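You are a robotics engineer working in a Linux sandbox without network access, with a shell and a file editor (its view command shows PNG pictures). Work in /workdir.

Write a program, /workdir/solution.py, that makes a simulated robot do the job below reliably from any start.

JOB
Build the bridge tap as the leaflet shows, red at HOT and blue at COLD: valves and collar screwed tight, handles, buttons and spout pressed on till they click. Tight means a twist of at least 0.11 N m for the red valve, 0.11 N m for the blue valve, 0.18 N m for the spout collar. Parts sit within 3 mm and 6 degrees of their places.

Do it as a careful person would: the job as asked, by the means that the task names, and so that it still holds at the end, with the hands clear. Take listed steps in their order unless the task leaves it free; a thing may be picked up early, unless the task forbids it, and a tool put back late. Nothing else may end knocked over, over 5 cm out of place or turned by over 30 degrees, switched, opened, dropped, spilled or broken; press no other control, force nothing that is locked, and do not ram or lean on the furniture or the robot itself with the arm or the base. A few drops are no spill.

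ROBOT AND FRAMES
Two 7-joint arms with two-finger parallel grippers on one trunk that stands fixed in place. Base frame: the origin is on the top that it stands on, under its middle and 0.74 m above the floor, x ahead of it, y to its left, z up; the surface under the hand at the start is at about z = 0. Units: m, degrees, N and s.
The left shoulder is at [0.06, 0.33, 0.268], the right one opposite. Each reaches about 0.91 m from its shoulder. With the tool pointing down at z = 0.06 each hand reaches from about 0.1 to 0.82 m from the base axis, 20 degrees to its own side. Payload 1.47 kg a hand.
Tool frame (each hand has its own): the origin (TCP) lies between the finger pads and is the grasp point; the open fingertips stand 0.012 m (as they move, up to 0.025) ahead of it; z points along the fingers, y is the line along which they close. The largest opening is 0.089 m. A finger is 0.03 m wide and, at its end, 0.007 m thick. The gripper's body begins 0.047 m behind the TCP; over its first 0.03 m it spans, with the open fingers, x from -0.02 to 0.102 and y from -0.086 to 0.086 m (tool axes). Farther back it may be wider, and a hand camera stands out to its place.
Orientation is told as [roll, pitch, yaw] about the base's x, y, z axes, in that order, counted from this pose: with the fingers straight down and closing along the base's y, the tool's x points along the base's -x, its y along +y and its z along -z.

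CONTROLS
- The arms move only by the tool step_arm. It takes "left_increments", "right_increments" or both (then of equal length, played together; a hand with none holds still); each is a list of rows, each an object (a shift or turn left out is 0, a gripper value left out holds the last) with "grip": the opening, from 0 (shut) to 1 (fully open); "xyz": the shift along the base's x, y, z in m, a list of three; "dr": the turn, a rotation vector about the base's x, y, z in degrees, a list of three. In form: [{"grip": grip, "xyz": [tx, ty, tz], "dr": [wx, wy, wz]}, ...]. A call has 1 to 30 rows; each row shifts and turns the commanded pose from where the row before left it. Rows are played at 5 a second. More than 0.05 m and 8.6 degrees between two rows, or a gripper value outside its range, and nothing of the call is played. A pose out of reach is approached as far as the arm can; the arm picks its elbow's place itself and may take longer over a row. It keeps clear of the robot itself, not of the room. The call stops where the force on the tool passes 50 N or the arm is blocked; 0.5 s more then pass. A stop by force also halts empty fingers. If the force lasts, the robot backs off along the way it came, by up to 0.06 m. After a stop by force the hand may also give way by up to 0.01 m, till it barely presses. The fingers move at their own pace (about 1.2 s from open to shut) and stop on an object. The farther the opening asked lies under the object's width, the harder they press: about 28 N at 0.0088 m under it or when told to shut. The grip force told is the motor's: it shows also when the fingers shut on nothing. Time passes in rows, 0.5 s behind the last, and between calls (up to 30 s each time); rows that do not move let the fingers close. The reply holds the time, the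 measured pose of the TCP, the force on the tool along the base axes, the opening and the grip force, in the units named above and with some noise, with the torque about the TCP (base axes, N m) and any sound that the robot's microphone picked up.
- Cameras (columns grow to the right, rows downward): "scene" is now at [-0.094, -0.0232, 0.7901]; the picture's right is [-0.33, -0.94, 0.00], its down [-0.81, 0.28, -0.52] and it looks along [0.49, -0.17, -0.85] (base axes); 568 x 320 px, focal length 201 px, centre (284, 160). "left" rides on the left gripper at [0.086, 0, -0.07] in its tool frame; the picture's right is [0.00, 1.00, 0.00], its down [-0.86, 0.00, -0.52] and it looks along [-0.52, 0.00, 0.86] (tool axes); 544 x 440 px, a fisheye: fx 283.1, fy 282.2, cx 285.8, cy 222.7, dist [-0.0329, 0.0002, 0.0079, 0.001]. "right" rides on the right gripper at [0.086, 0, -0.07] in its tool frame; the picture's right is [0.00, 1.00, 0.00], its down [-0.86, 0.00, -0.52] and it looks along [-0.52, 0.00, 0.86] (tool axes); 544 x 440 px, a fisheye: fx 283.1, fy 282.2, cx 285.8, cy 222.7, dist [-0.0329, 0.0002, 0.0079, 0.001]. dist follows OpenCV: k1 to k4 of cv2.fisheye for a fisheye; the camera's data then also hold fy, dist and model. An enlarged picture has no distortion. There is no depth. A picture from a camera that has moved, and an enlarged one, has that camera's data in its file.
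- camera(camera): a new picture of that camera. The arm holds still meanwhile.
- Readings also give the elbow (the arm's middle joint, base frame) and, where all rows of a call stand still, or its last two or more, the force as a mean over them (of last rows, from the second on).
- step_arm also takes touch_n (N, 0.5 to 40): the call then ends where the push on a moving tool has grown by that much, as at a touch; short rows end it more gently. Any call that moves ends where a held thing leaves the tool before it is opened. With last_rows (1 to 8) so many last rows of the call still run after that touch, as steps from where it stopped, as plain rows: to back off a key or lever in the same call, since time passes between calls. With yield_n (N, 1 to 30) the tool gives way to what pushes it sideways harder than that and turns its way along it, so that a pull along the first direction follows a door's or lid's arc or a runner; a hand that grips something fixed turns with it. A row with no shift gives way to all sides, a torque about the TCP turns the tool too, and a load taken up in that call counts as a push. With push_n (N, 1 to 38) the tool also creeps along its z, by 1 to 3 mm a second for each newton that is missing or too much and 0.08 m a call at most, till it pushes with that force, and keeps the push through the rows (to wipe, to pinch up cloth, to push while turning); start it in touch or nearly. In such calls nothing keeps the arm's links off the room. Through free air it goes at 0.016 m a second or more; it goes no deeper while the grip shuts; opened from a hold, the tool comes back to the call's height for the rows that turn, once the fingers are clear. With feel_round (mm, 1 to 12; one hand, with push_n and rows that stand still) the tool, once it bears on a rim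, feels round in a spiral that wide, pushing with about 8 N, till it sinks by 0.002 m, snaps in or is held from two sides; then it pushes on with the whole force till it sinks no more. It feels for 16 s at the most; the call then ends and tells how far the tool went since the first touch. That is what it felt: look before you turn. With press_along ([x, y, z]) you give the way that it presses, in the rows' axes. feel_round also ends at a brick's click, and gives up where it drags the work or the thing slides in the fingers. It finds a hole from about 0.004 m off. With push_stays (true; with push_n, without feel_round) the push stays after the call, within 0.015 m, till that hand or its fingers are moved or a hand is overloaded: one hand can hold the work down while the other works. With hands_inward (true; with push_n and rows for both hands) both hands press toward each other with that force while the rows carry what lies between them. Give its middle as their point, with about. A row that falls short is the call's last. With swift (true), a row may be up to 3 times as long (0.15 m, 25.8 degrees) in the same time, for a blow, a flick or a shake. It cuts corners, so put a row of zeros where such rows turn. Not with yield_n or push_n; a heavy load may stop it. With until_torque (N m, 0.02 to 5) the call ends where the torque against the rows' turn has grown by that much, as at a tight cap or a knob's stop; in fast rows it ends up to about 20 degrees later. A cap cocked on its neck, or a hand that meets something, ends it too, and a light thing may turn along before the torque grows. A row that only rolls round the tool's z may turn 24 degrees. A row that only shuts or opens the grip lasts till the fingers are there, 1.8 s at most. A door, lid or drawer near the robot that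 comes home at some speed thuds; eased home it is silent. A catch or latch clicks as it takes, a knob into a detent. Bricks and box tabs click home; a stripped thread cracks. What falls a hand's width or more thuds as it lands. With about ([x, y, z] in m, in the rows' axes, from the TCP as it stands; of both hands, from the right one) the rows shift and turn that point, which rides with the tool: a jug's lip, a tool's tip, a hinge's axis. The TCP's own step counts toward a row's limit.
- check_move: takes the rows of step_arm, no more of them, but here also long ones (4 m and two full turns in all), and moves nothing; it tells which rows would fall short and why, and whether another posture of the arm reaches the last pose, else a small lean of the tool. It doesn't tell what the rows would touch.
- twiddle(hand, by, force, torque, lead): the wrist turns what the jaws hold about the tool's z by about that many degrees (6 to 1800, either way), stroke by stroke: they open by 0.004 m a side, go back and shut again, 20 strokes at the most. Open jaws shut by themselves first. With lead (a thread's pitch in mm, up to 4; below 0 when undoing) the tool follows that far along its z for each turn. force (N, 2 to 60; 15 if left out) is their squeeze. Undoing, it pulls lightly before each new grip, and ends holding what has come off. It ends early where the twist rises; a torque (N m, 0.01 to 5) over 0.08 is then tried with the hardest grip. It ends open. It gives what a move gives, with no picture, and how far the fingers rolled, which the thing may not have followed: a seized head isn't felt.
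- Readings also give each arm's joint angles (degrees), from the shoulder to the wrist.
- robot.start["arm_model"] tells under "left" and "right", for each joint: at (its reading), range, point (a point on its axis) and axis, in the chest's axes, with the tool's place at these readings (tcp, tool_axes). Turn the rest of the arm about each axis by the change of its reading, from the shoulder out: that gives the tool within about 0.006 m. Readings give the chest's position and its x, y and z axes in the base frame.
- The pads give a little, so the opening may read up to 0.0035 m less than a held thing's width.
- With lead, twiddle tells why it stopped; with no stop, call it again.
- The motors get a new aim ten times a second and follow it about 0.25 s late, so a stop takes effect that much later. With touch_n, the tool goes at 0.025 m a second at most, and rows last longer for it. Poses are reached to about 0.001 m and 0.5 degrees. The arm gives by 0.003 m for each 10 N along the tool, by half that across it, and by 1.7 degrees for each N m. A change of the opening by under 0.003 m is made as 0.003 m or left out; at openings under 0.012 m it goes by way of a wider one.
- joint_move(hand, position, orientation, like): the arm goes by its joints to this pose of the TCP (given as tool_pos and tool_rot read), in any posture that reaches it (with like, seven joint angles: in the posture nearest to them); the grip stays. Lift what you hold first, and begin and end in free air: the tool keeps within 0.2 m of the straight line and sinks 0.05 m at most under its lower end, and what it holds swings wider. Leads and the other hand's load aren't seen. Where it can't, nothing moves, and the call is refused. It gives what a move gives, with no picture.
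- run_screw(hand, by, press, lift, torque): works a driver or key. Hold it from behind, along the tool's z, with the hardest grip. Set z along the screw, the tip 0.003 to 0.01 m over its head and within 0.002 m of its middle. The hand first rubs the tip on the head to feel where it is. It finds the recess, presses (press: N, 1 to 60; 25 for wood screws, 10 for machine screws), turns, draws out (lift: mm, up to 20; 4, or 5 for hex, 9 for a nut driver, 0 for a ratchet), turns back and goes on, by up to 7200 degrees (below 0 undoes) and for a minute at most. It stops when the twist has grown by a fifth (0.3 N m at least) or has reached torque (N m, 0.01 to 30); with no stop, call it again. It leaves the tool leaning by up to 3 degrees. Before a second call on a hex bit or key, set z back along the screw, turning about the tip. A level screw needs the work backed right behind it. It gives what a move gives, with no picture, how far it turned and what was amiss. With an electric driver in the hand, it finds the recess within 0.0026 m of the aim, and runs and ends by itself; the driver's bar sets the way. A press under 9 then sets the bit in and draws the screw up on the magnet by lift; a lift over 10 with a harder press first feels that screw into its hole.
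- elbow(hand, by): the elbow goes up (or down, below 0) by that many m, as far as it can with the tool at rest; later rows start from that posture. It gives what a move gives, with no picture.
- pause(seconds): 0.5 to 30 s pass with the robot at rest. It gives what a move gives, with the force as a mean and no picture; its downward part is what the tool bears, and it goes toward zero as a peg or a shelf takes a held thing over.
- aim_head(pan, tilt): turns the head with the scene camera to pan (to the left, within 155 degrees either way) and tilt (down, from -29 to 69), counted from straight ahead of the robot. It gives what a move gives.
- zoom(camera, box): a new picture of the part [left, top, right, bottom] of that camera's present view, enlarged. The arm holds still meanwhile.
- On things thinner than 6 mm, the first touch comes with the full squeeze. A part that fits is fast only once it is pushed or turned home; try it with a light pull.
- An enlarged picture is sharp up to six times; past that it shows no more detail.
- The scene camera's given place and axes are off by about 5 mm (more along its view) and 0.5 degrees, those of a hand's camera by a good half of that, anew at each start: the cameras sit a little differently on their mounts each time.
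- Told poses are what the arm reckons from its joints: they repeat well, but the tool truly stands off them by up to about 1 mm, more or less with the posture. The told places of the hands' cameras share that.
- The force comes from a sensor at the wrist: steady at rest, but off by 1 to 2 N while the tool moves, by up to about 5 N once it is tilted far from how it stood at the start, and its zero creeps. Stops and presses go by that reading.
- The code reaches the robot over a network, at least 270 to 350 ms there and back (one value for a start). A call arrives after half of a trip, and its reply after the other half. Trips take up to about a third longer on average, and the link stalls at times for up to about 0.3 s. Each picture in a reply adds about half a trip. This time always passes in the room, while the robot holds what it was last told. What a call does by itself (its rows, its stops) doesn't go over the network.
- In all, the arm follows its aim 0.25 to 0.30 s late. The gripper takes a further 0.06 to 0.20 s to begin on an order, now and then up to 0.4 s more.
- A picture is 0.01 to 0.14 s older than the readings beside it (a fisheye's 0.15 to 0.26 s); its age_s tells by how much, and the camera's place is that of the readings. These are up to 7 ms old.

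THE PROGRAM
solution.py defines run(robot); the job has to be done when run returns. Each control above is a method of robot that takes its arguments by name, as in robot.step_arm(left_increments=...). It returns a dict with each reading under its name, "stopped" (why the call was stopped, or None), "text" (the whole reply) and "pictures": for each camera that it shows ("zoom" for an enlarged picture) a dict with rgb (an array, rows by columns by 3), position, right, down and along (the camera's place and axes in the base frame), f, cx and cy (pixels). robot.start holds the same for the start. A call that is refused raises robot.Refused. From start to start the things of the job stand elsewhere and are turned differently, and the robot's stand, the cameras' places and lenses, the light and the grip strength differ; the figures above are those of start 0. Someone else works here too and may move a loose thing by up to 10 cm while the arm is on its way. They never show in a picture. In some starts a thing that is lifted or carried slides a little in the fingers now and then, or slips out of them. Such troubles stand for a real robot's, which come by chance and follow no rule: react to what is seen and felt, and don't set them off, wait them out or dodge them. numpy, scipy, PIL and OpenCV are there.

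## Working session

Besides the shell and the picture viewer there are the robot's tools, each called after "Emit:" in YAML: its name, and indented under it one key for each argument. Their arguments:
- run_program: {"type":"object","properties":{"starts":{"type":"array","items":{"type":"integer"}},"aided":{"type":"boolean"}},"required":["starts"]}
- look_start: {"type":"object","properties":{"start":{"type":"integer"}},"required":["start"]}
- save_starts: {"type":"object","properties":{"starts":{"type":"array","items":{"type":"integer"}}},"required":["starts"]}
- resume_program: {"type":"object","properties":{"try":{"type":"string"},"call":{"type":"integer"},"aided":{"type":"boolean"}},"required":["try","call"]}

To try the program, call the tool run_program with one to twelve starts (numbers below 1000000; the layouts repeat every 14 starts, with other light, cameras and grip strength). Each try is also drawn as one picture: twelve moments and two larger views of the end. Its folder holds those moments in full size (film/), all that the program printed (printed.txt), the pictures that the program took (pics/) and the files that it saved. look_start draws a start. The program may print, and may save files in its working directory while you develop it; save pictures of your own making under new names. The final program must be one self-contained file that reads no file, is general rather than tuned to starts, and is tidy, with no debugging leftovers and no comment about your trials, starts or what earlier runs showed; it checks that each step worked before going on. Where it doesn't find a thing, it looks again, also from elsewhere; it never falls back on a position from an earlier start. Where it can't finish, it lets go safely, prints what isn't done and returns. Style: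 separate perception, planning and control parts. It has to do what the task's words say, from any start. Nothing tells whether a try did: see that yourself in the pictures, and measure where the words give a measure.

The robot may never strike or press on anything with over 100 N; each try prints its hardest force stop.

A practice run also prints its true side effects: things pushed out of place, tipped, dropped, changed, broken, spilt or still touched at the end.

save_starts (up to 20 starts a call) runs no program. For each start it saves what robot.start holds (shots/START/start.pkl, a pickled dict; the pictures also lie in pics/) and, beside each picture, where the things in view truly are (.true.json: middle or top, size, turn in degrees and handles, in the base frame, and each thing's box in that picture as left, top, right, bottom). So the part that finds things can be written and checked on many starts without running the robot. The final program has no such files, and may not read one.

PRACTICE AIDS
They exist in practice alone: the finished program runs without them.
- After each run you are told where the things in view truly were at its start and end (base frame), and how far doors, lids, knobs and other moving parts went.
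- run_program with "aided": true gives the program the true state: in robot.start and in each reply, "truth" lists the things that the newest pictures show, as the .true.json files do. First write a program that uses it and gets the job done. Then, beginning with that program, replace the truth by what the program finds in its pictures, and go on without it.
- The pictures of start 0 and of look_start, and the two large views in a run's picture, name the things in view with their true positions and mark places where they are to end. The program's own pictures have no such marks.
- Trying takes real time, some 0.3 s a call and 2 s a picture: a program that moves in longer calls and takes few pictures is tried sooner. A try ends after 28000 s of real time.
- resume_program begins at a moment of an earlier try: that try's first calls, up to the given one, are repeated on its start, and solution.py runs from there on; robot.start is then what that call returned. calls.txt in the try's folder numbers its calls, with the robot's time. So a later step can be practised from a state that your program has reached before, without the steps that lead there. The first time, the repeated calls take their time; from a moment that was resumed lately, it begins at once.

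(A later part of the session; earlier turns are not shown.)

```bash
cd /workdir && wc -l src/*.py *.py exp/*.py && cat src/a_head.py src/b_parts.py
```

```text
   277 src/a_head.py
   168 src/b_parts.py
   271 src/c_vision.py
    35 src/d_table.py
   237 src/d_zfind.py
   164 src/e_arm.py
   168 src/f_plan.py
    52 src/g_grasp.py
    35 src/g_look.py
   129 src/h_control.py
    36 c1.py
    40 c2.py
    32 c3.py
    37 c4.py
    27 c5.py
    35 calib.py
    32 carve.py
    34 carve2.py
    21 dev.py
    33 ds.py
    10 lay.py
    32 mock.py
    14 mont.py
    15 ov.py
  1154 solution.py
    16 t1.py
    10 t2.py
    24 t3.py
    12 t4.py
     7 t5.py
    15 t6.py
    19 t7.py
    15 t8.py
    14 t9.py
    73 exp/base.py
    17 exp/e1.py
    25 exp/e10.py
    35 exp/e11.py
    16 exp/e12.py
    18 exp/e13.py
    14 exp/e14.py
    23 exp/e15.py
    26 exp/e2.py
    38 exp/e3.py
    22 exp/e4.py
    43 exp/e5.py
    25 exp/e6.py
    23 exp/e7.py
    13 exp/e8.py
    24 exp/e9.py
    65 exp/lab.py
    17 exp/s1.py
  3737 total
"""Builds the bridge tap: valves, shrouds, handles, buttons, bush, collar, spout.

The file has five parts: geometry, perception, planning, control and the job.
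Lengths are in metres unless a name says otherwise; poses are 4 x 4 matrices.
"""
import functools
import itertools
from dataclasses import dataclass

import cv2
import numpy as np
from scipy.spatial import ConvexHull
from scipy.spatial.distance import cdist
from scipy.spatial.transform import Rotation

MM = 0.001
UP = np.array([0.0, 0.0, 1.0])
TOOL_DOWN = np.diag([-1.0, 1.0, -1.0])
HANDS = ("left", "right")
COLOURS = ("table", "copper", "wood", "brass", "red", "blue", "white", "paper", "dark")


class Trouble(Exception):
    """A step did not work; the text says why."""


class Refusal(Trouble):
    """The robot would not do a move."""


# ======================================================================
# GEOMETRY
# ======================================================================

def unit(v):
    v = np.asarray(v, float)
    return v / np.maximum(np.linalg.norm(v, axis=-1, keepdims=True), 1e-12)


def pose(position=(0, 0, 0), axes=None):
    T = np.eye(4)
    T[:3, 3] = position
    if axes is not None:
        T[:3, :3] = axes
    return T


def spin(axis, degrees):
    """The rotation matrix of a turn about an axis."""
    return Rotation.from_rotvec(unit(axis) * np.radians(degrees)).as_matrix()


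def turned(axis, degrees):
    return pose(axes=spin(axis, degrees))


def inverse(T):
    return pose(-T[:3, :3].T @ T[:3, 3], T[:3, :3].T)


def apply(T, points):
    """Points carried by one pose, or by each of many."""
    if T.ndim == 3:
        return points @ T[:, :3, :3].transpose(0, 2, 1) + T[:, None, :3, 3]
    return np.asarray(points, float) @ T[:3, :3].T + T[:3, 3]


def shifted(T, shift):
    return pose(T[:3, 3] + shift, T[:3, :3])


def raised(T, height):
    return shifted(T, UP * height)


def nudged(T, step):
    """T shifted by step[:3] and turned about its own origin by the rotation vector step[3:]; or by many steps."""
    moved = np.tile(T, step.shape[:-1] + (1, 1))
    moved[..., :3, :3] = Rotation.from_rotvec(step[..., 3:]).as_matrix() @ T[:3, :3]
    moved[..., :3, 3] += step[..., :3]
    return moved


def difference(goal, T):
    """The step with which nudged takes T to goal."""
    turn = Rotation.from_matrix(goal[:3, :3] @ T[:3, :3].T).as_rotvec()
    return np.r_[goal[:3, 3] - T[:3, 3], turn]


def axes_from(z, x):
    """Right-handed axes with this z and with x as near to the given one as can be."""
    z = unit(z)
    y = unit(np.cross(z, x))
    return np.column_stack([np.cross(y, z), y, z])


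def level(degrees):
    """The level direction with this compass angle."""
    return np.array([np.cos(np.radians(degrees)), np.sin(np.radians(degrees)), 0.0])


def heading(v):
    return np.degrees(np.arctan2(v[1], v[0]))


def angle(a, b):
    return np.degrees(np.arccos(np.clip(unit(a) @ unit(b), -1, 1)))


def wrap(degrees, period=360.0):
    return (degrees + period / 2) % period - period / 2


def apart(a, b):
    """The level distance between two points."""
    return float(np.hypot(a[0] - b[0], a[1] - b[1]))


class Lathe:
    """A body turned about z. Profiles are (radius, height) pairs in mm, from the foot up.

    A smooth one runs on into its neighbours and has no rims.
    """

    def __init__(self, outer, bore=None, sides=48, place=None, colour="copper", smooth=False):
        self.outer = np.array(outer, float) * MM
        solid = [(0, outer[0][1]), (0, outer[-1][1])]
        self.bore = np.array(bore or solid, float) * MM
        self.sides, self.colour, self.smooth = sides, colour, smooth
        self.place = np.eye(4) if place is None else place

    def rings(self, profile):
        a = np.arange(self.sides) * 2 * np.pi / self.sides
        return np.array([np.c_[r * np.cos(a), r * np.sin(a), np.full(self.sides, z)] for r, z in profile])

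    def edges(self):
        """Both ends of each edge and the normals of the two faces that meet there."""
        profile = np.vstack([self.outer, self.bore[::-1]])
        rings = self.rings(profile)
        above, beside = np.roll(rings, -1, 0), np.roll(rings, -1, 1)
        faces = unit(np.cross(np.roll(above, -1, 1) - rings, above - beside))
        round_ = profile[:, 0] > 0
        steep = (np.abs(np.roll(profile[:, 1], -1) - profile[:, 1]) > 1e-5) & round_
        hoops = [a[round_ & (not self.smooth)].reshape(-1, 3) for a in (rings, beside, faces, np.roll(faces, 1, 0))]
        seams = [a[steep].reshape(-1, 3) for a in (rings, above, faces, np.roll(faces, 1, 1))]
        return [np.vstack(pair) for pair in zip(hoops, seams)]

    def holds(self, p, skin):
        r = np.hypot(p[..., 0], p[..., 1])
        z = p[..., 2]
        inner = np.interp(z, self.bore[:, 1], self.bore[:, 0])
        return ((z > self.outer[0, 1] + skin) & (z < self.outer[-1, 1] - skin)
                & (r < np.interp(z, self.outer[:, 1], self.outer[:, 0]) - skin)
                & ((r > inner + skin) | (inner == 0)))

    def hides(self, points, eye):
        """Which points this piece hides from an eye; all in the piece's own frame."""
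        low, high = self.outer[[0, -1], 1]
        rays, towards = unit(eye - points), UP * (low + high) / 2 - points
        nearest = (towards * rays).sum(1)
        inside = self.outer[:, 0].max() ** 2 + (high - low) ** 2 / 4 - (towards ** 2).sum(1) + nearest ** 2
        half = np.sqrt(np.maximum(inside, 0))
        first, last = np.maximum(nearest - half, 0.0005), np.minimum(nearest + half, np.linalg.norm(eye - points, axis=1))
        met = last > first
        depth = first[met, None] + (last - first)[met, None] * np.linspace(0, 1, 28) ** 1.5
        met[met] = self.holds(points[met, None] + rays[met, None] * depth[..., None], 0.0003).any(1)
        return met

    def lumps(self):
        """Point sets whose convex hulls make up the body."""
        rings = self.rings(self.outer)[:, ::max(1, self.sides // 24)]
        return [rings[i:i + 2].reshape(-1, 3) for i in range(len(rings) - 1)]

    def block(self):
        """The pose, half sizes and corner radius of a rounded box around the body."""
        low, high = self.outer[[0, -1], 1]
        return self.place @ pose(UP * (low + high) / 2), (0, 0, (high - low) / 2), self.outer[:, 0].max()


class Prism:
    """A convex outline (anticlockwise, mm) drawn out along z between two heights."""

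    def __init__(self, outline, low, high, place=None, colour="wood"):
        self.outline = np.array(outline, float) * MM
        self.low, self.high = min(low, high) * MM, max(low, high) * MM
        side = unit(np.roll(self.outline, -1, 0) - self.outline)
        self.normals = np.c_[side[:, 1], -side[:, 0], np.zeros(len(side))]
        self.faces = np.vstack([self.normals, UP, -UP])
        self.bounds = np.r_[(self.outline * self.normals[:, :2]).sum(1), self.high, -self.low]
        self.place = np.eye(4) if place is None else place
        self.colour = colour

    def ring(self, z):
        return np.c_[self.outline, np.full(len(self.outline), z)]

    def edges(self):
        foot, top, up = self.ring(self.low), self.ring(self.high), np.tile(UP, (len(self.outline), 1))
        return [np.vstack(column) for column in zip(
            (foot, np.roll(foot, -1, 0), self.normals, -up), (top, np.roll(top, -1, 0), self.normals, up),
            (foot, top, self.normals, np.roll(self.normals, 1, 0)))]

    def holds(self, p, skin):
        return (p @ self.faces.T < self.bounds - skin).all(-1)

    def hides(self, points, eye):
        rate = (eye - points) @ self.faces.T + 1e-12
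        share = (self.bounds - 0.0003 - points @ self.faces.T) / rate
        return np.where(rate < 0, share, 0).max(1, initial=0) < np.where(rate > 0, share, 1).min(1, initial=1)

    def lumps(self):
        return [np.vstack([self.ring(self.low), self.ring(self.high)])]

    def block(self):
        low, high = np.r_[self.outline.min(0), self.low], np.r_[self.outline.max(0), self.high]
        return self.place @ pose((low + high) / 2), (high - low) / 2, 0.0


def rectangle(x0, x1, y0, y1, corner=0.0):
    """The outline of a rectangle, with rounded corners if a radius is given."""
    centres = ((x1 - corner, y1 - corner), (x0 + corner, y1 - corner),
               (x0 + corner, y0 + corner), (x1 - corner, y0 + corner))
    return [(x, y) + corner * level(90 * k + a)[:2]
            for k, (x, y) in enumerate(centres) for a in ((0, 30, 60, 90) if corner else (0,))]


class Shape:
    """A rigid thing made of pieces, with sample points along all of its edges."""

    def __init__(self, pieces, spacing=0.0015):
        self.pieces = pieces
        rows = []
        for piece in pieces:
            start, end, left, right = piece.edges()
            count = np.maximum(1, (np.linalg.norm(end - start, axis=1) / spacing + 0.13).astype(int))
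            edge = np.repeat(np.arange(len(count)), count)
            along = np.concatenate([(np.arange(n) + 0.5) / n for n in count])[:, None]
            axes = piece.place[:3, :3].T
            rows.append((apply(piece.place, start[edge] * (1 - along) + end[edge] * along),
                         unit(end - start)[edge] @ axes, left[edge] @ axes, right[edge] @ axes))
        self.points, self.tangents, self.left, self.right = (np.concatenate(column) for column in zip(*rows))
        self.sharp = (self.left * self.right).sum(1) < np.cos(np.radians(38))
        self.lumps = [(apply(p.place, lump), p.colour) for p in pieces for lump in p.lumps()]
        self.colours = sorted({piece.colour for piece in pieces})
        self.blocks = [piece.block() for piece in pieces]
        self.cloud = np.vstack([lump for lump, _ in self.lumps])
        self.middle = (self.cloud.min(0) + self.cloud.max(0)) / 2
        self.radius = np.linalg.norm(self.cloud - self.middle, axis=1).max()

    def skin(self):
        """Points spread over the surface, their normals and colours, and the area that each stands for."""
        hulls = [(ConvexHull(lump, qhull_options="QJ"), colour) for lump, colour in self.lumps]
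        corners = np.vstack([hull.points[hull.simplices] for hull, _ in hulls])
        normals = np.vstack([hull.equations[:, :3] for hull, _ in hulls])
        colours = np.concatenate([np.full(len(hull.simplices), COLOURS.index(c)) for hull, c in hulls])
        areas = np.linalg.norm(np.cross(corners[:, 1] - corners[:, 0], corners[:, 2] - corners[:, 0]), axis=1) / 2
        face = np.searchsorted(np.cumsum(areas), (np.arange(8000) + 0.5) / 8000 * areas.sum())
        points = np.einsum("nk,nki->ni", np.random.default_rng(0).dirichlet((1, 1, 1), len(face)), corners[face])
        true = np.flatnonzero(self.holds(points - 0.0005 * normals[face], 0)
                              & ~self.holds(points + 0.0005 * normals[face], 0))
        kept = true[np.linspace(0, len(true) - 1, 840).astype(int)]
        return points[kept], normals[face[kept]], colours[face[kept]], areas.sum() * len(true) / 8000 / len(kept)

    def holds(self, points, skin):
        """Which points are inside by more than skin."""
        return np.any([piece.holds(apply(inverse(piece.place), points), skin) for piece in self.pieces], axis=0)

    def hides(self, points, eye):
        """Which points this shape hides from an eye; all in the shape's own frame."""
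        hidden = np.zeros(len(points), bool)
        near = np.linalg.norm(np.cross(self.middle - points, unit(eye - points)), axis=1) < self.radius
        for piece in self.pieces if near.any() else ():
            into, rest = inverse(piece.place), near & ~hidden
            hidden[rest] = piece.hides(apply(into, points[rest]), apply(into, eye))
        return hidden


def fingertip(gap):
    """How far the fingertips stand ahead of the TCP at an opening."""
    return float(np.sqrt(0.055 ** 2 - (gap / 2 - 0.009) ** 2) - 0.0302)


@functools.lru_cache(maxsize=64)
def fingers_shape(gap):
    """The ends of both fingers at an opening, in the tool frame."""
    half, tip, flat = gap / 2 / MM, fingertip(gap) / MM, turned((1, 0, 0), 90)
    layers = ((rectangle(-14.73, 14.73, tip - 38.5, tip - 1.15, 2.8), 0, 2),
              (rectangle(-16.1, 16.1, tip - 40, tip, 3.9), 2, 6.9),
              (rectangle(-8, 8, tip - 38, tip - 11.5), 6.9, 13.9))
    return Shape([Prism(face, side * (half + inner), side * (half + outer), flat, "dark")
                  for side in (-1, 1) for face, inner, outer in layers], 0.001)


def valve_shape(colour):
    return Shape([Lathe([(7.6, 0), (8.9, 1.4), (8.9, 20)], colour=colour),
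                  Lathe([(13.88, 20), (13.88, 30.3)], sides=6, colour="brass"),
                  Lathe([(9.4, 30.3), (9.4, 42)], colour=colour),
                  Lathe([(4, 42), (4, 65), (3, 66)], sides=24, colour="brass")])


def handle_shape():
    ball = [(5.65 * np.cos(a), 24.2 + 5.65 * np.sin(a)) for a in np.radians([-35, -10, 10, 30, 50, 70, 89])]
    arms = [Lathe([(3.6, 9), (3.6, 20)] + ball, sides=24,
                  place=turned(UP, 90 * k) @ pose((0, 0, 0.012), spin((0, 1, 0), 90))) for k in range(4)]
    return Shape([Lathe([(10, 0), (10, 22)], [(0, 0), (0, 16), (6.3, 16), (6.3, 20.75), (7.6, 22)])] + arms)


def button_shape(colour):
    return Shape([Lathe([(5.5, 0), (5.5, 5.6)], colour=colour),
                  Lathe([(9.5, 5.6), (9.5, 13.6), (8.2, 15.5)], colour=colour)])


def shroud_shape():
    return Shape([Lathe([(19.6, 0), (19.6, 3), (18.5, 5.5), (18.5, 20.8), (16.9, 26), (14, 29.5), (9, 31)],
                        [(4.7, 0), (4.7, 31)])])


def bush_shape():
    return Shape([Lathe([(12.6, 0), (12.6, 15.5), (15, 15.5), (15, 25)], [(9.3, 0), (9.3, 23.8), (10.5, 25)],
                        colour="white")])


def collar_shape():
    return Shape([Lathe([(20.9, 0), (20.9, 25.3)], [(16.5, 0), (16.5, 19.5), (9.55, 19.5), (9.55, 23.6), (11.2, 25.3)])])


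def tube(points, radius):
    """A bent pipe along points given in mm."""
    points = np.array(points, float)
    return [Lathe([(radius, 0), (radius, np.linalg.norm(b - a))], sides=24, smooth=True,
                  place=pose(a * MM, axes_from(b - a, (0, 1, 0)))) for a, b in zip(points, points[1:])]


def spout_shape():
    bow = [(50 - 50 * np.cos(a), 0, 105.5 + 50 * np.sin(a)) for a in np.radians(np.arange(0, 181, 15))]
    return Shape([Lathe([(6.8, 0), (8.7, 2.6), (8.7, 30)], colour="brass"), Lathe([(13.4, 30), (13.4, 34), (11, 46)])]
                 + tube([(0, 0, 46)] + bow + [(100, 0, 92.5)], 10.95)
                 + [Lathe([(11.8, 78.5), (11.8, 92.5)], place=pose((0.1, 0, 0)))], 0.002)


def tap_shape():
    pieces = [Prism(rectangle(-50, 50, -145, 145), 0, 29.5),
              Lathe([(19, 83.7), (19, 117.4)], [(0, 83.7), (0, 100), (13, 100), (13, 117.4)]),
              Lathe([(16, 117.4), (16, 129.6)], [(13, 117.4), (13, 128.7), (14.4, 129.6)], colour="brass")]
    for side in (-1, 1):
        foot = pose((0, side * 0.09, 0))
        pieces += [Lathe([(26, 29.5), (26, 31.5), (12.8, 40.5), (12.8, 83.5)], place=foot),
                   Lathe([(20, 83.5), (20, 115)], [(0, 83.5), (0, 92), (9.55, 92), (9.55, 113.25), (11.15, 115)],
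                         place=foot),
                   Prism(rectangle(-48, -30, -21, 21), 29.4, 29.6, foot, "paper"),
                   Lathe([(10, 18), (10, 72)], sides=24, place=pose((0, 0, 0.094), spin((1, 0, 0), 90 * side)))]
    return Shape(pieces, 0.002)


def leaflet_shape():
    front = pose((-0.0965, 0, 0), spin((0, 1, 0), 29.7))
    return Shape([Prism(rectangle(0, 2, -210, 210), 0, 304, front, "paper"),
                  Prism(rectangle(-95, 97, -210, 210), 0, 2, colour="paper")], 0.005)


def mast_shape():
    """The robot's own camera mast, in the base frame."""
    lean = pose((-0.005, 0, 0.115), spin((0, 1, 0), -9.8))
    return Shape([Lathe([(54, 0), (54, 70)], colour="dark"), Lathe([(33, 70), (33, 95)], colour="dark"),
                  Prism(rectangle(-118, 71, -33, 33), 93, 119, colour="dark"),
                  Lathe([(23, 0), (23, 600)], place=lean, colour="dark"),
                  Lathe([(80, 590), (80, 740)], place=lean, colour="dark")], 0.02)


def stretch(*corners):
    """Points 1 mm apart along a line through corners given as (x, z) in mm."""
    corners = np.array([(x, 0, z) for x, z in corners], float)
    return np.vstack([np.linspace(a, b, round(np.linalg.norm(b - a)), endpoint=False)
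                      for a, b in zip(corners, corners[1:])] + [corners[-1]]) * MM


@dataclass(eq=False)
class Hold:
    """Where the fingers may take a part, in the part's frame turned by one of the azimuths.

    The pads close on a line with the given width and must cover so many of its points;
    no finger may reach below floor, where it would meet the part's seat.
    """
    width: float
    line: np.ndarray
    cover: int
    floor: float
    azimuths: tuple = tuple(range(0, 360, 15))


@dataclass(eq=False)
class Kind:
    """A sort of thing.

    period is the turn about its axis after which it looks the same (0 if it is round),
    rests are the pairs of tilt (about y) and roll (about its axis) in which it can lie still,
    and bed is the block that it may stand in,
    with the height of its foot there.
    """
    name: str
    shape: Shape
    period: float
    rests: tuple = ((0, 0),)
    hold: Hold = None
    count: int = 1
    bed: tuple = (None, 0.0)


@dataclass(eq=False)
class Thing:
    kind: Kind
    place: np.ndarray

    @property
    def screen(self):
        return self.kind.shape, self.place

    @property
    def middle(self):
        return apply(self.place, self.kind.shape.middle)


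MAST = mast_shape()
TAP = Kind("tap", tap_shape(), 180)
LEAFLET = Kind("leaflet", leaflet_shape(), 360)
VALVE_BLOCK = Kind("valve block", Shape([Prism(rectangle(-55, 55, -25, 25), 0, 20)], 0.003), 180)
SPOUT_BLOCK = Kind("spout block", Shape([Prism(rectangle(-60, 60, -35, 35), 0, 40)], 0.003), 180)
VALVE_HOLD = Hold(0.0278, stretch((0, 20.5), (0, 29.5)), 6, 0.011)
BUTTON_HOLD = Hold(0.019, stretch((0, 6.5), (0, 13.5)), 4, 0.006)
RED_VALVE, BLUE_VALVE = (Kind(f"{colour} valve", valve_shape(colour), 60, ((0, 0), (90, 30)), VALVE_HOLD,
                              bed=(VALVE_BLOCK, 0.008)) for colour in ("red", "blue"))
RED_BUTTON, BLUE_BUTTON = (Kind(f"{colour} index button", button_shape(colour), 0, ((0, 0), (90, 0), (180, 0)),
                                BUTTON_HOLD) for colour in ("red", "blue"))
SHROUD = Kind("valve shroud", shroud_shape(), 0, ((0, 0), (93, 0), (180, 0)),
              Hold(0.037, stretch((0, 7), (0, 21)), 9, 0.005), 2)
HANDLE = Kind("cross handle", handle_shape(), 90, ((0, 0), (180, 0)),
              Hold(0.0455, stretch((-11, 12), (11, 12)), 23, 0.003, (45, 135, 225, 315)), 2)
BUSH = Kind("nylon bush", bush_shape(), 0, ((0, 0), (81, 0), (180, 0)), Hold(0.03, stretch((0, 16), (0, 25)), 6, 0.012))
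COLLAR = Kind("spout collar", collar_shape(), 0, ((0, 0), (90, 0), (180, 0)),
              Hold(0.0418, stretch((0, 1), (0, 25)), 12, 0.003))
SPOUT = Kind("swan neck spout", spout_shape(), 360, ((0, 0), (90, 90), (90, -90)),
             Hold(0.022, stretch((0, 45), (0, 110), (3.8, 129), (14.6, 145.4), (31, 156)), 20, 0.04, (0, 180)),
             bed=(SPOUT_BLOCK, 0.01))
BLOCKS = (SPOUT_BLOCK, VALVE_BLOCK)
PARTS = (SPOUT, RED_VALVE, BLUE_VALVE, HANDLE, COLLAR, SHROUD, BUSH, RED_BUTTON, BLUE_BUTTON)
```

```bash
cd /workdir && cat src/c_vision.py src/d_table.py
```

```text
# ======================================================================
# PERCEPTION
# ======================================================================

# Each colour as a stretch between two pairs of colour ratios, counted from the table's, and its width.
HUES = {"table": ((0, 0), (0.1, 0.07), 0.08), "copper": ((0.12, -0.03), (0.72, 0.19), 0.075),
        "wood": ((0.22, 0.11), (0.42, 0.2), 0.065), "brass": ((0.15, 0.13), (0.4, 0.36), 0.12),
        "red": ((0.75, 0), (1.7, 0.13), 0.17), "blue": ((-0.15, -0.24), (-0.8, -0.52), 0.17),
        "white": ((0.02, -0.08), (0.16, 0), 0.08), "paper": ((0.1, -0.04), (0.24, 0.06), 0.075)}


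class View:
    """A picture without distortion, with its camera's pose (x right, y down, z along).

    body holds spheres that covered the robot when it was taken, screens the shapes and poses
    of the fingers in front of the camera, and ground the tone that the table has for this camera.
    """

    def __init__(self, picture, camera, body=np.zeros((0, 4)), screens=(), ground=None):
        self.rgb, self.camera, self.body, self.screens = picture["rgb"], camera, body, tuple(screens)
        self.f, self.centre = picture["f"], np.array([picture["cx"], picture["cy"]]) - 0.5
        self.size, self.ground, self.slopes = np.array(self.rgb.shape[1::-1]), ground, {}

    @property
    def eye(self):
        return self.camera[:3, 3]

    def tones(self):
        """Brightness and two colour ratios, on a log scale so that shade matters little."""
        log = cv2.GaussianBlur(np.log(self.rgb.astype(np.float32) + 24), (0, 0), 0.8)
        r, g, b = np.moveaxis(log, 2, 0)
        return np.dstack([(r + g + b) / 3 * 0.6, (r - g) * 1.3, (g - b) * 0.7]).astype(np.float32)

    def likeness(self):
        """For each pixel and each of the colours, how much it looks like it: 0 to 1."""
        light, ratios = self.tones[..., 0] - self.ground[0], self.tones[..., 1:] - self.ground[1:]
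        maps = {"dark": np.clip(-(light + 0.45) / 0.15, 0, 1)}
        for colour, (start, end, width) in HUES.items():
            off, run = ratios - np.float32(start), np.float32(end) - np.float32(start)
            off -= np.clip(off @ run / (run @ run), 0, 1)[..., None] * run
            maps[colour] = 1 / (1 + ((off[..., 0] ** 2 + off[..., 1] ** 2) / width ** 2) ** 2)
        around = cv2.medianBlur(np.uint8(np.clip(light * 100 + 128, 0, 255)), 2 * min(int(0.035 * self.f / self.eye[2]), 120) + 1)
        bright = np.clip((light - (around.astype(np.float32) - 128) / 100 - 0.03) / 0.07, 0, 1)
        maps["table"] = np.maximum(maps["table"] * (1 - 0.8 * bright), 0.5 * maps["dark"])
        for metal in ("copper", "brass"):
            maps[metal] = np.maximum(maps[metal], 0.9 * bright * maps["white"])
        maps["paper"] = np.maximum(maps["paper"], 0.6 * (1 - maps["table"]))
        maps["white"] = np.maximum(maps["white"] * (0.6 + 0.4 * bright) * (1 - maps["dark"]), 0.9 * maps["table"])
        return np.dstack([maps[colour] for colour in COLOURS]).astype(np.float32)

    def slope(self, blur):
        """The change of the tones along columns and rows over a distance of so many pixels."""
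        blur = float(max(1, round(blur)))
        if blur not in self.slopes:
            soft = cv2.GaussianBlur(self.tones, (0, 0), blur)
            self.slopes[blur] = np.stack(np.gradient(soft, axis=(1, 0)), 2) * 2.5 * blur
        return self.slopes[blur]

    def blind(self):
        """Where the robot's arms and its mast are in the picture."""
        pixels = np.stack(np.meshgrid(*(np.arange(1.5, n, 4) for n in self.size)), -1)
        mask = blocked(self.eye, self.rays(pixels), self.body + (0, 0, 0, 0.003)).astype(np.uint8)
        mask = cv2.resize(mask, tuple(self.size), interpolation=cv2.INTER_NEAREST)
        return silhouette(self, MAST, np.eye(4), mask) > 0

    def sees(self, pixels):
        """Which pixels are in the picture and not on the robot."""
        return self.shows(pixels) & ~self.read(self.blind, pixels)

    def commonest_tone(self, pixels):
        tones = self.read(self.tones, pixels[::1 + len(pixels) // 1000])
        alike = cdist(tones * (0.1, 1, 1), tones * (0.1, 1, 1)) < 0.05
        return np.median(tones[alike[alike.sum(1).argmax()]], axis=0)

    def project(self, points):
        p = (np.asarray(points) - self.eye) @ self.camera[:3, :3]
        return self.centre + self.f * p[..., :2] / np.maximum(p[..., 2:], 0.005)

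    def rays(self, pixels):
        xy = (np.asarray(pixels, float) - self.centre) / self.f
        return unit(np.concatenate([xy, np.ones_like(xy[..., :1])], -1) @ self.camera[:3, :3].T)

    def on_level(self, pixels, z):
        """Where these pixels lie if they are at this height."""
        rays = self.rays(pixels)
        return self.eye + rays * (z - self.eye[2]) / np.minimum(rays[..., 2:], -1e-3)

    def shows(self, pixels):
        column, row = pixels[..., 0], pixels[..., 1]
        return (column > 2) & (row > 2) & (column < self.size[0] - 3) & (row < self.size[1] - 3)

    def scale(self, point):
        """Pixels for each metre at this point."""
        return self.f / max((point - self.eye) @ self.camera[:3, 2], 0.02)

    def read(self, image, pixels):
        """The values of an image at the nearest pixels."""
        whole = np.clip(pixels + 0.5, 0, self.size - 1).astype(int)
        return image[whole[..., 1], whole[..., 0]]

    def sample(self, image, pixels):
        """The values of an image between pixels."""
        pixels = pixels.astype(np.float32)
        return cv2.remap(image, pixels[..., 0], pixels[..., 1], cv2.INTER_LINEAR,
                         borderMode=cv2.BORDER_REPLICATE)


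def blocked(eye, rays, spheres):
    """Which rays from an eye pass through one of the spheres."""
    towards = spheres[:, :3] - eye
    distance = np.linalg.norm(towards, axis=1)
    outside = distance > spheres[:, 3] + 0.012
    cones = np.sqrt(1 - (spheres[outside, 3] / distance[outside]) ** 2)
    return (rays @ unit(towards[outside]).T > cones).any(-1)


def stitched(views):
    """One view made of several that were taken from one place, with their exposures evened out."""
    first = views[0]
    corners = np.vstack([first.project(view.eye + view.rays([(3, 3), view.size - 4])) for view in views])
    low = np.sort(corners, 0)[len(corners) // 4 - 1]
    size = tuple((np.sort(corners, 0)[-len(corners) // 4] - low).astype(int))
    whole, filled = np.zeros(size[::-1] + (3,), np.float32), np.zeros(size[::-1], bool)
    for view in views:
        ratio = first.f / view.f
        warp = np.c_[np.eye(2) * ratio, first.centre - low - ratio * view.centre]
        part = cv2.warpAffine(view.rgb.astype(np.float32) + 1, warp, size, borderValue=(np.nan,) * 3)
        here = np.isfinite(part).all(2)
        if (here & filled).any():
            part *= np.median(whole[here & filled] / part[here & filled], axis=0)
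        whole[here & ~filled] = part[here & ~filled]
        filled |= here
    cx, cy = first.centre - low + 0.5
    return View({"rgb": whole, "f": first.f, "cx": cx, "cy": cy}, first.camera, first.body, first.screens, first.ground)


def silhouette(view, shape, T, canvas=None, colour=None):
    """Marks the pixels that a shape covers, or its pieces of one colour."""
    canvas = np.zeros(view.rgb.shape[:2], np.uint8) if canvas is None else canvas
    for lump in (apply(T, lump) for lump, its in shape.lumps if colour in (None, its)):
        depth = (lump - view.eye) @ view.camera[:3, 2] - 0.01
        ahead = depth > 0
        if not ahead.any() or np.linalg.norm(lump.mean(0) - view.eye) < np.ptp(lump, axis=0).min() / 2:
            continue
        share = (depth[ahead, None] / (depth[ahead, None] - depth[~ahead]))[..., None]
        cuts = lump[ahead, None] * (1 - share) + lump[~ahead] * share
        corners = view.project(np.vstack([lump[ahead], cuts.reshape(-1, 3)]))
        cv2.fillConvexPoly(canvas, cv2.convexHull((corners * 8).astype(np.int32)), 1, shift=3)
    return canvas


def unhidden(view, points, screens):
    """Which points the view shows, with neither the robot nor one of these shapes before them."""
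    index = np.flatnonzero(view.sees(view.project(points)))
    for shape, place in (*screens, *view.screens):
        into = inverse(place)
        index = index[~shape.hides(apply(into, points[index]), apply(into, view.eye))]
    return index


class Trace:
    """The edges that a shape at a pose makes in a view, kept in a frame that can then be moved."""

    def __init__(self, view, shape, T, screens=(), frame=None, most=300):
        sight = apply(inverse(T), view.eye) - shape.points
        left, right = (shape.left * sight).sum(1) > 0, (shape.right * sight).sum(1) > 0
        index = np.flatnonzero((left != right) | (shape.sharp & left))
        index = index[view.sees(view.project(apply(T, shape.points[index])))]
        index = index[::1 + len(index) // (2 * most)]
        index = index[unhidden(view, apply(T, shape.points[index]), ((shape, T), *screens))]
        local = np.eye(4) if frame is None else inverse(frame) @ T
        self.view, self.scale = view, view.scale(apply(T, shape.middle))
        self.points, self.tangents = apply(local, shape.points[index]), shape.tangents[index] @ local[:3, :3].T

    def __len__(self):
        return len(self.points)

    def keep(self, chosen):
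        self.points, self.tangents = self.points[chosen], self.tangents[chosen]
        return self

    def pixels(self, T):
        return self.view.project(apply(T, self.points))

    def drawn(self, T):
        """The pixels of the edges and their normals there, for one pose of the frame or for many."""
        pixels = self.pixels(T)
        along = unit(self.view.project(apply(T, self.points + self.tangents * 1e-4)) - pixels)
        return pixels, along[..., ::-1] * (-1, 1)

    def support(self, T, blur):
        """How well the picture's edges, blurred by a length, bear out each point: 0 to 1."""
        pixels, normals = self.drawn(T)
        slope = self.view.read(self.view.slope(blur * self.scale), pixels)
        across = (slope[..., 0, :] * normals[..., :1] + slope[..., 1, :] * normals[..., 1:]) ** 2
        along = (slope[..., 0, :] * normals[..., 1:] - slope[..., 1, :] * normals[..., :1]) ** 2
        return across.sum(-1) / (across.sum(-1) + 4 * along.sum(-1) + 0.01)

    def nearest_edges(self, T, reach):
        """For each point the offset (pixels) of the likeliest edge within reach, and its weight."""
        pixels, normals = self.drawn(T)
        offsets = np.arange(-np.ceil(reach) - 2, np.ceil(reach) + 3)
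        line, along = pixels[:, None] + normals[:, None] * offsets[:, None], normals[:, None, ::-1] * (1, -1)
        tones = sum(self.view.sample(self.view.tones, line + along * s) for s in (-1.2, 0, 1.2)) / 3
        strength = np.linalg.norm(tones[:, 2:] - tones[:, :-2], axis=2)
        before, middle, after = strength[:, :-2], strength[:, 1:-1], strength[:, 2:]
        merit = np.where((middle >= before) & (middle > after), middle / (middle + 0.06), 0)
        best = (merit * np.exp(-0.7 * (offsets[2:-2] / reach) ** 2)).argmax(1)
        a, b, c, merit = (values[np.arange(len(best)), best] for values in (before, middle, after, merit))
        fraction = np.clip(0.5 * (a - c) / np.minimum(a - 2 * b + c, -1e-9), -0.5, 0.5)
        return offsets[2:-2][best] + fraction, np.where(b > 0.018, merit, 0)


def best_supported(traces, poses, blur):
    """The one of many poses at which the traces lie best on edges."""
    batches = np.array_split(np.asarray(poses), 1 + len(poses) // 500)
    sums = [sum(trace.support(batch, blur).sum(1) for trace in traces) for batch in batches]
    return poses[np.concatenate(sums).argmax()]


def fit(traces, place, count, reaches):
    """Moves the traces' frame till they lie on edges; gives its pose and the share of points that do.

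    place turns count numbers into a pose; each number is expected to stay within about 1.
    """
    traces, numbers, share = [trace for trace in traces if len(trace)], np.zeros(count), 0.0
    for reach in reaches if traces else ():
        T, rows = place(numbers), []
        moved = [place(numbers + step) for step in np.eye(count) * 0.01]
        for trace in traces:
            span = max(2.0, reach * trace.scale)
            pixels, normals = trace.drawn(T)
            slopes = ((trace.pixels(np.array(moved)) - pixels) * normals).sum(2).T / 0.01
            rows.append((*trace.nearest_edges(T, span), slopes, np.full(len(trace), span / 3)))
        offsets, merits, J, spread = (np.concatenate(column) for column in zip(*rows))
        step = np.zeros(count)
        for _ in range(6):
            weights = merits / (1 + ((offsets - J @ step) / spread) ** 2) ** 2 / (4 * spread) ** 2
            step = np.linalg.solve(J.T * weights @ J + np.eye(count), J.T * weights @ offsets - numbers)
        numbers = numbers + step
        share = float(np.mean((np.abs(offsets - J @ step) < 1.5 * spread) & (merits > 0.3)))
    return place(numbers), share


def freed(T, shifts=(), turns=(), about=(0, 0, 0)):
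    """A place function for fit: T may shift along vectors and turn by rotation vectors (degrees) about a point."""
    steps = np.array([np.r_[v, 0, 0, 0] for v in shifts] + [np.r_[0, 0, 0, np.radians(v)] for v in turns])
    pivot = pose(about)
    return (lambda numbers: nudged(T @ pivot, numbers @ steps) @ inverse(pivot)), len(steps)


def finger_trace(picture, mount, gap):
    """The outline of the fingertips against what is behind them, in the tool frame."""
    view, shape = View(picture, mount), fingers_shape(gap)
    view.blind = np.zeros(view.rgb.shape[:2], bool)
    trace = Trace(view, shape, np.eye(4), most=600)
    pixels, normals = trace.drawn(np.eye(4))
    covered = view.read(silhouette(view, shape, np.eye(4)), pixels[:, None] + normals[:, None] * [[-2.5], [2.5]])
    return trace.keep((covered[:, 0] != covered[:, 1]) & (trace.points[:, 2] > fingertip(gap) - 0.024))


def true_mount(mount, shots):
    """Where a camera truly sits on its hand, from pictures of the fingers and their openings."""
    traces, axes = [finger_trace(picture, mount, gap) for picture, gap in shots], mount[:3, :3].T
    shifts = np.array(list(itertools.product(range(-8, 9), range(-8, 9), range(-18, 19, 2)))) * MM @ axes
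    T = best_supported(traces, np.array([pose(shift) for shift in shifts]), 0.0006)
    T, share = fit(traces, *freed(T, axes * 0.004, axes * 0.25, mount[:3, 3]), (0.003, 0.002, 0.001, 0.0006, 0.0004))
    return inverse(T) @ mount, share
def longest_gain(values):
    """The first and last index of the run of values with the greatest sum."""
    sums = np.r_[0, np.cumsum(values)]
    last = int((sums - np.minimum.accumulate(sums)).argmax())
    return int(sums[:last + 1].argmin()), max(last - 1, 0)


def find_table(view):
    """The table top: the rectangle around the robot's foot that has the colour seen there."""
    axis = np.arange(-1.5, 1.5, 0.01)
    grid = np.stack(np.meshgrid(axis, axis, [0.0], indexing="ij"), -1)[:, :, 0]
    near = view.project(grid[np.hypot(grid[..., 0] - 0.15, grid[..., 1]) < 0.3])
    tone = view.commonest_tone(near[view.sees(near)])
    alike = np.linalg.norm((view.tones - tone) * (0.1, 1, 1), axis=2) < 0.085
    evidence = np.where(view.blind, 0, np.where(alike, 1, -0.7)).astype(np.float32)

    def best_at(yaw):
        pixels = view.project(grid @ spin(UP, yaw).T)
        cells = view.sample(evidence, pixels) * view.shows(pixels) - 0.02
        y0, y1 = 120, 180
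        for _ in range(3):
            x0, x1 = longest_gain(cells[:, y0:y1 + 1].sum(1))
            y0, y1 = longest_gain(cells[x0:x1 + 1].sum(0))
        return cells[x0:x1 + 1, y0:y1 + 1].sum(), yaw, axis[[x0, y0]], axis[[x1, y1]]

    yaw = max((best_at(yaw) for yaw in range(-45, 45, 3)), key=lambda found: found[0])[1]
    _, yaw, low, high = max((best_at(yaw + d / 2) for d in range(-5, 6)), key=lambda found: found[0])
    centre, (depth, width) = spin(UP, yaw) @ np.r_[(low + high) / 2, 0], high - low + 0.01
    if depth > width:
        yaw, depth, width = yaw + 90, width, depth
    if depth < 0.3:
        raise Trouble("the table was not found")
    return Table(pose(centre, spin(UP, yaw if level(yaw) @ centre > 0 else yaw + 180)), depth, width)
```

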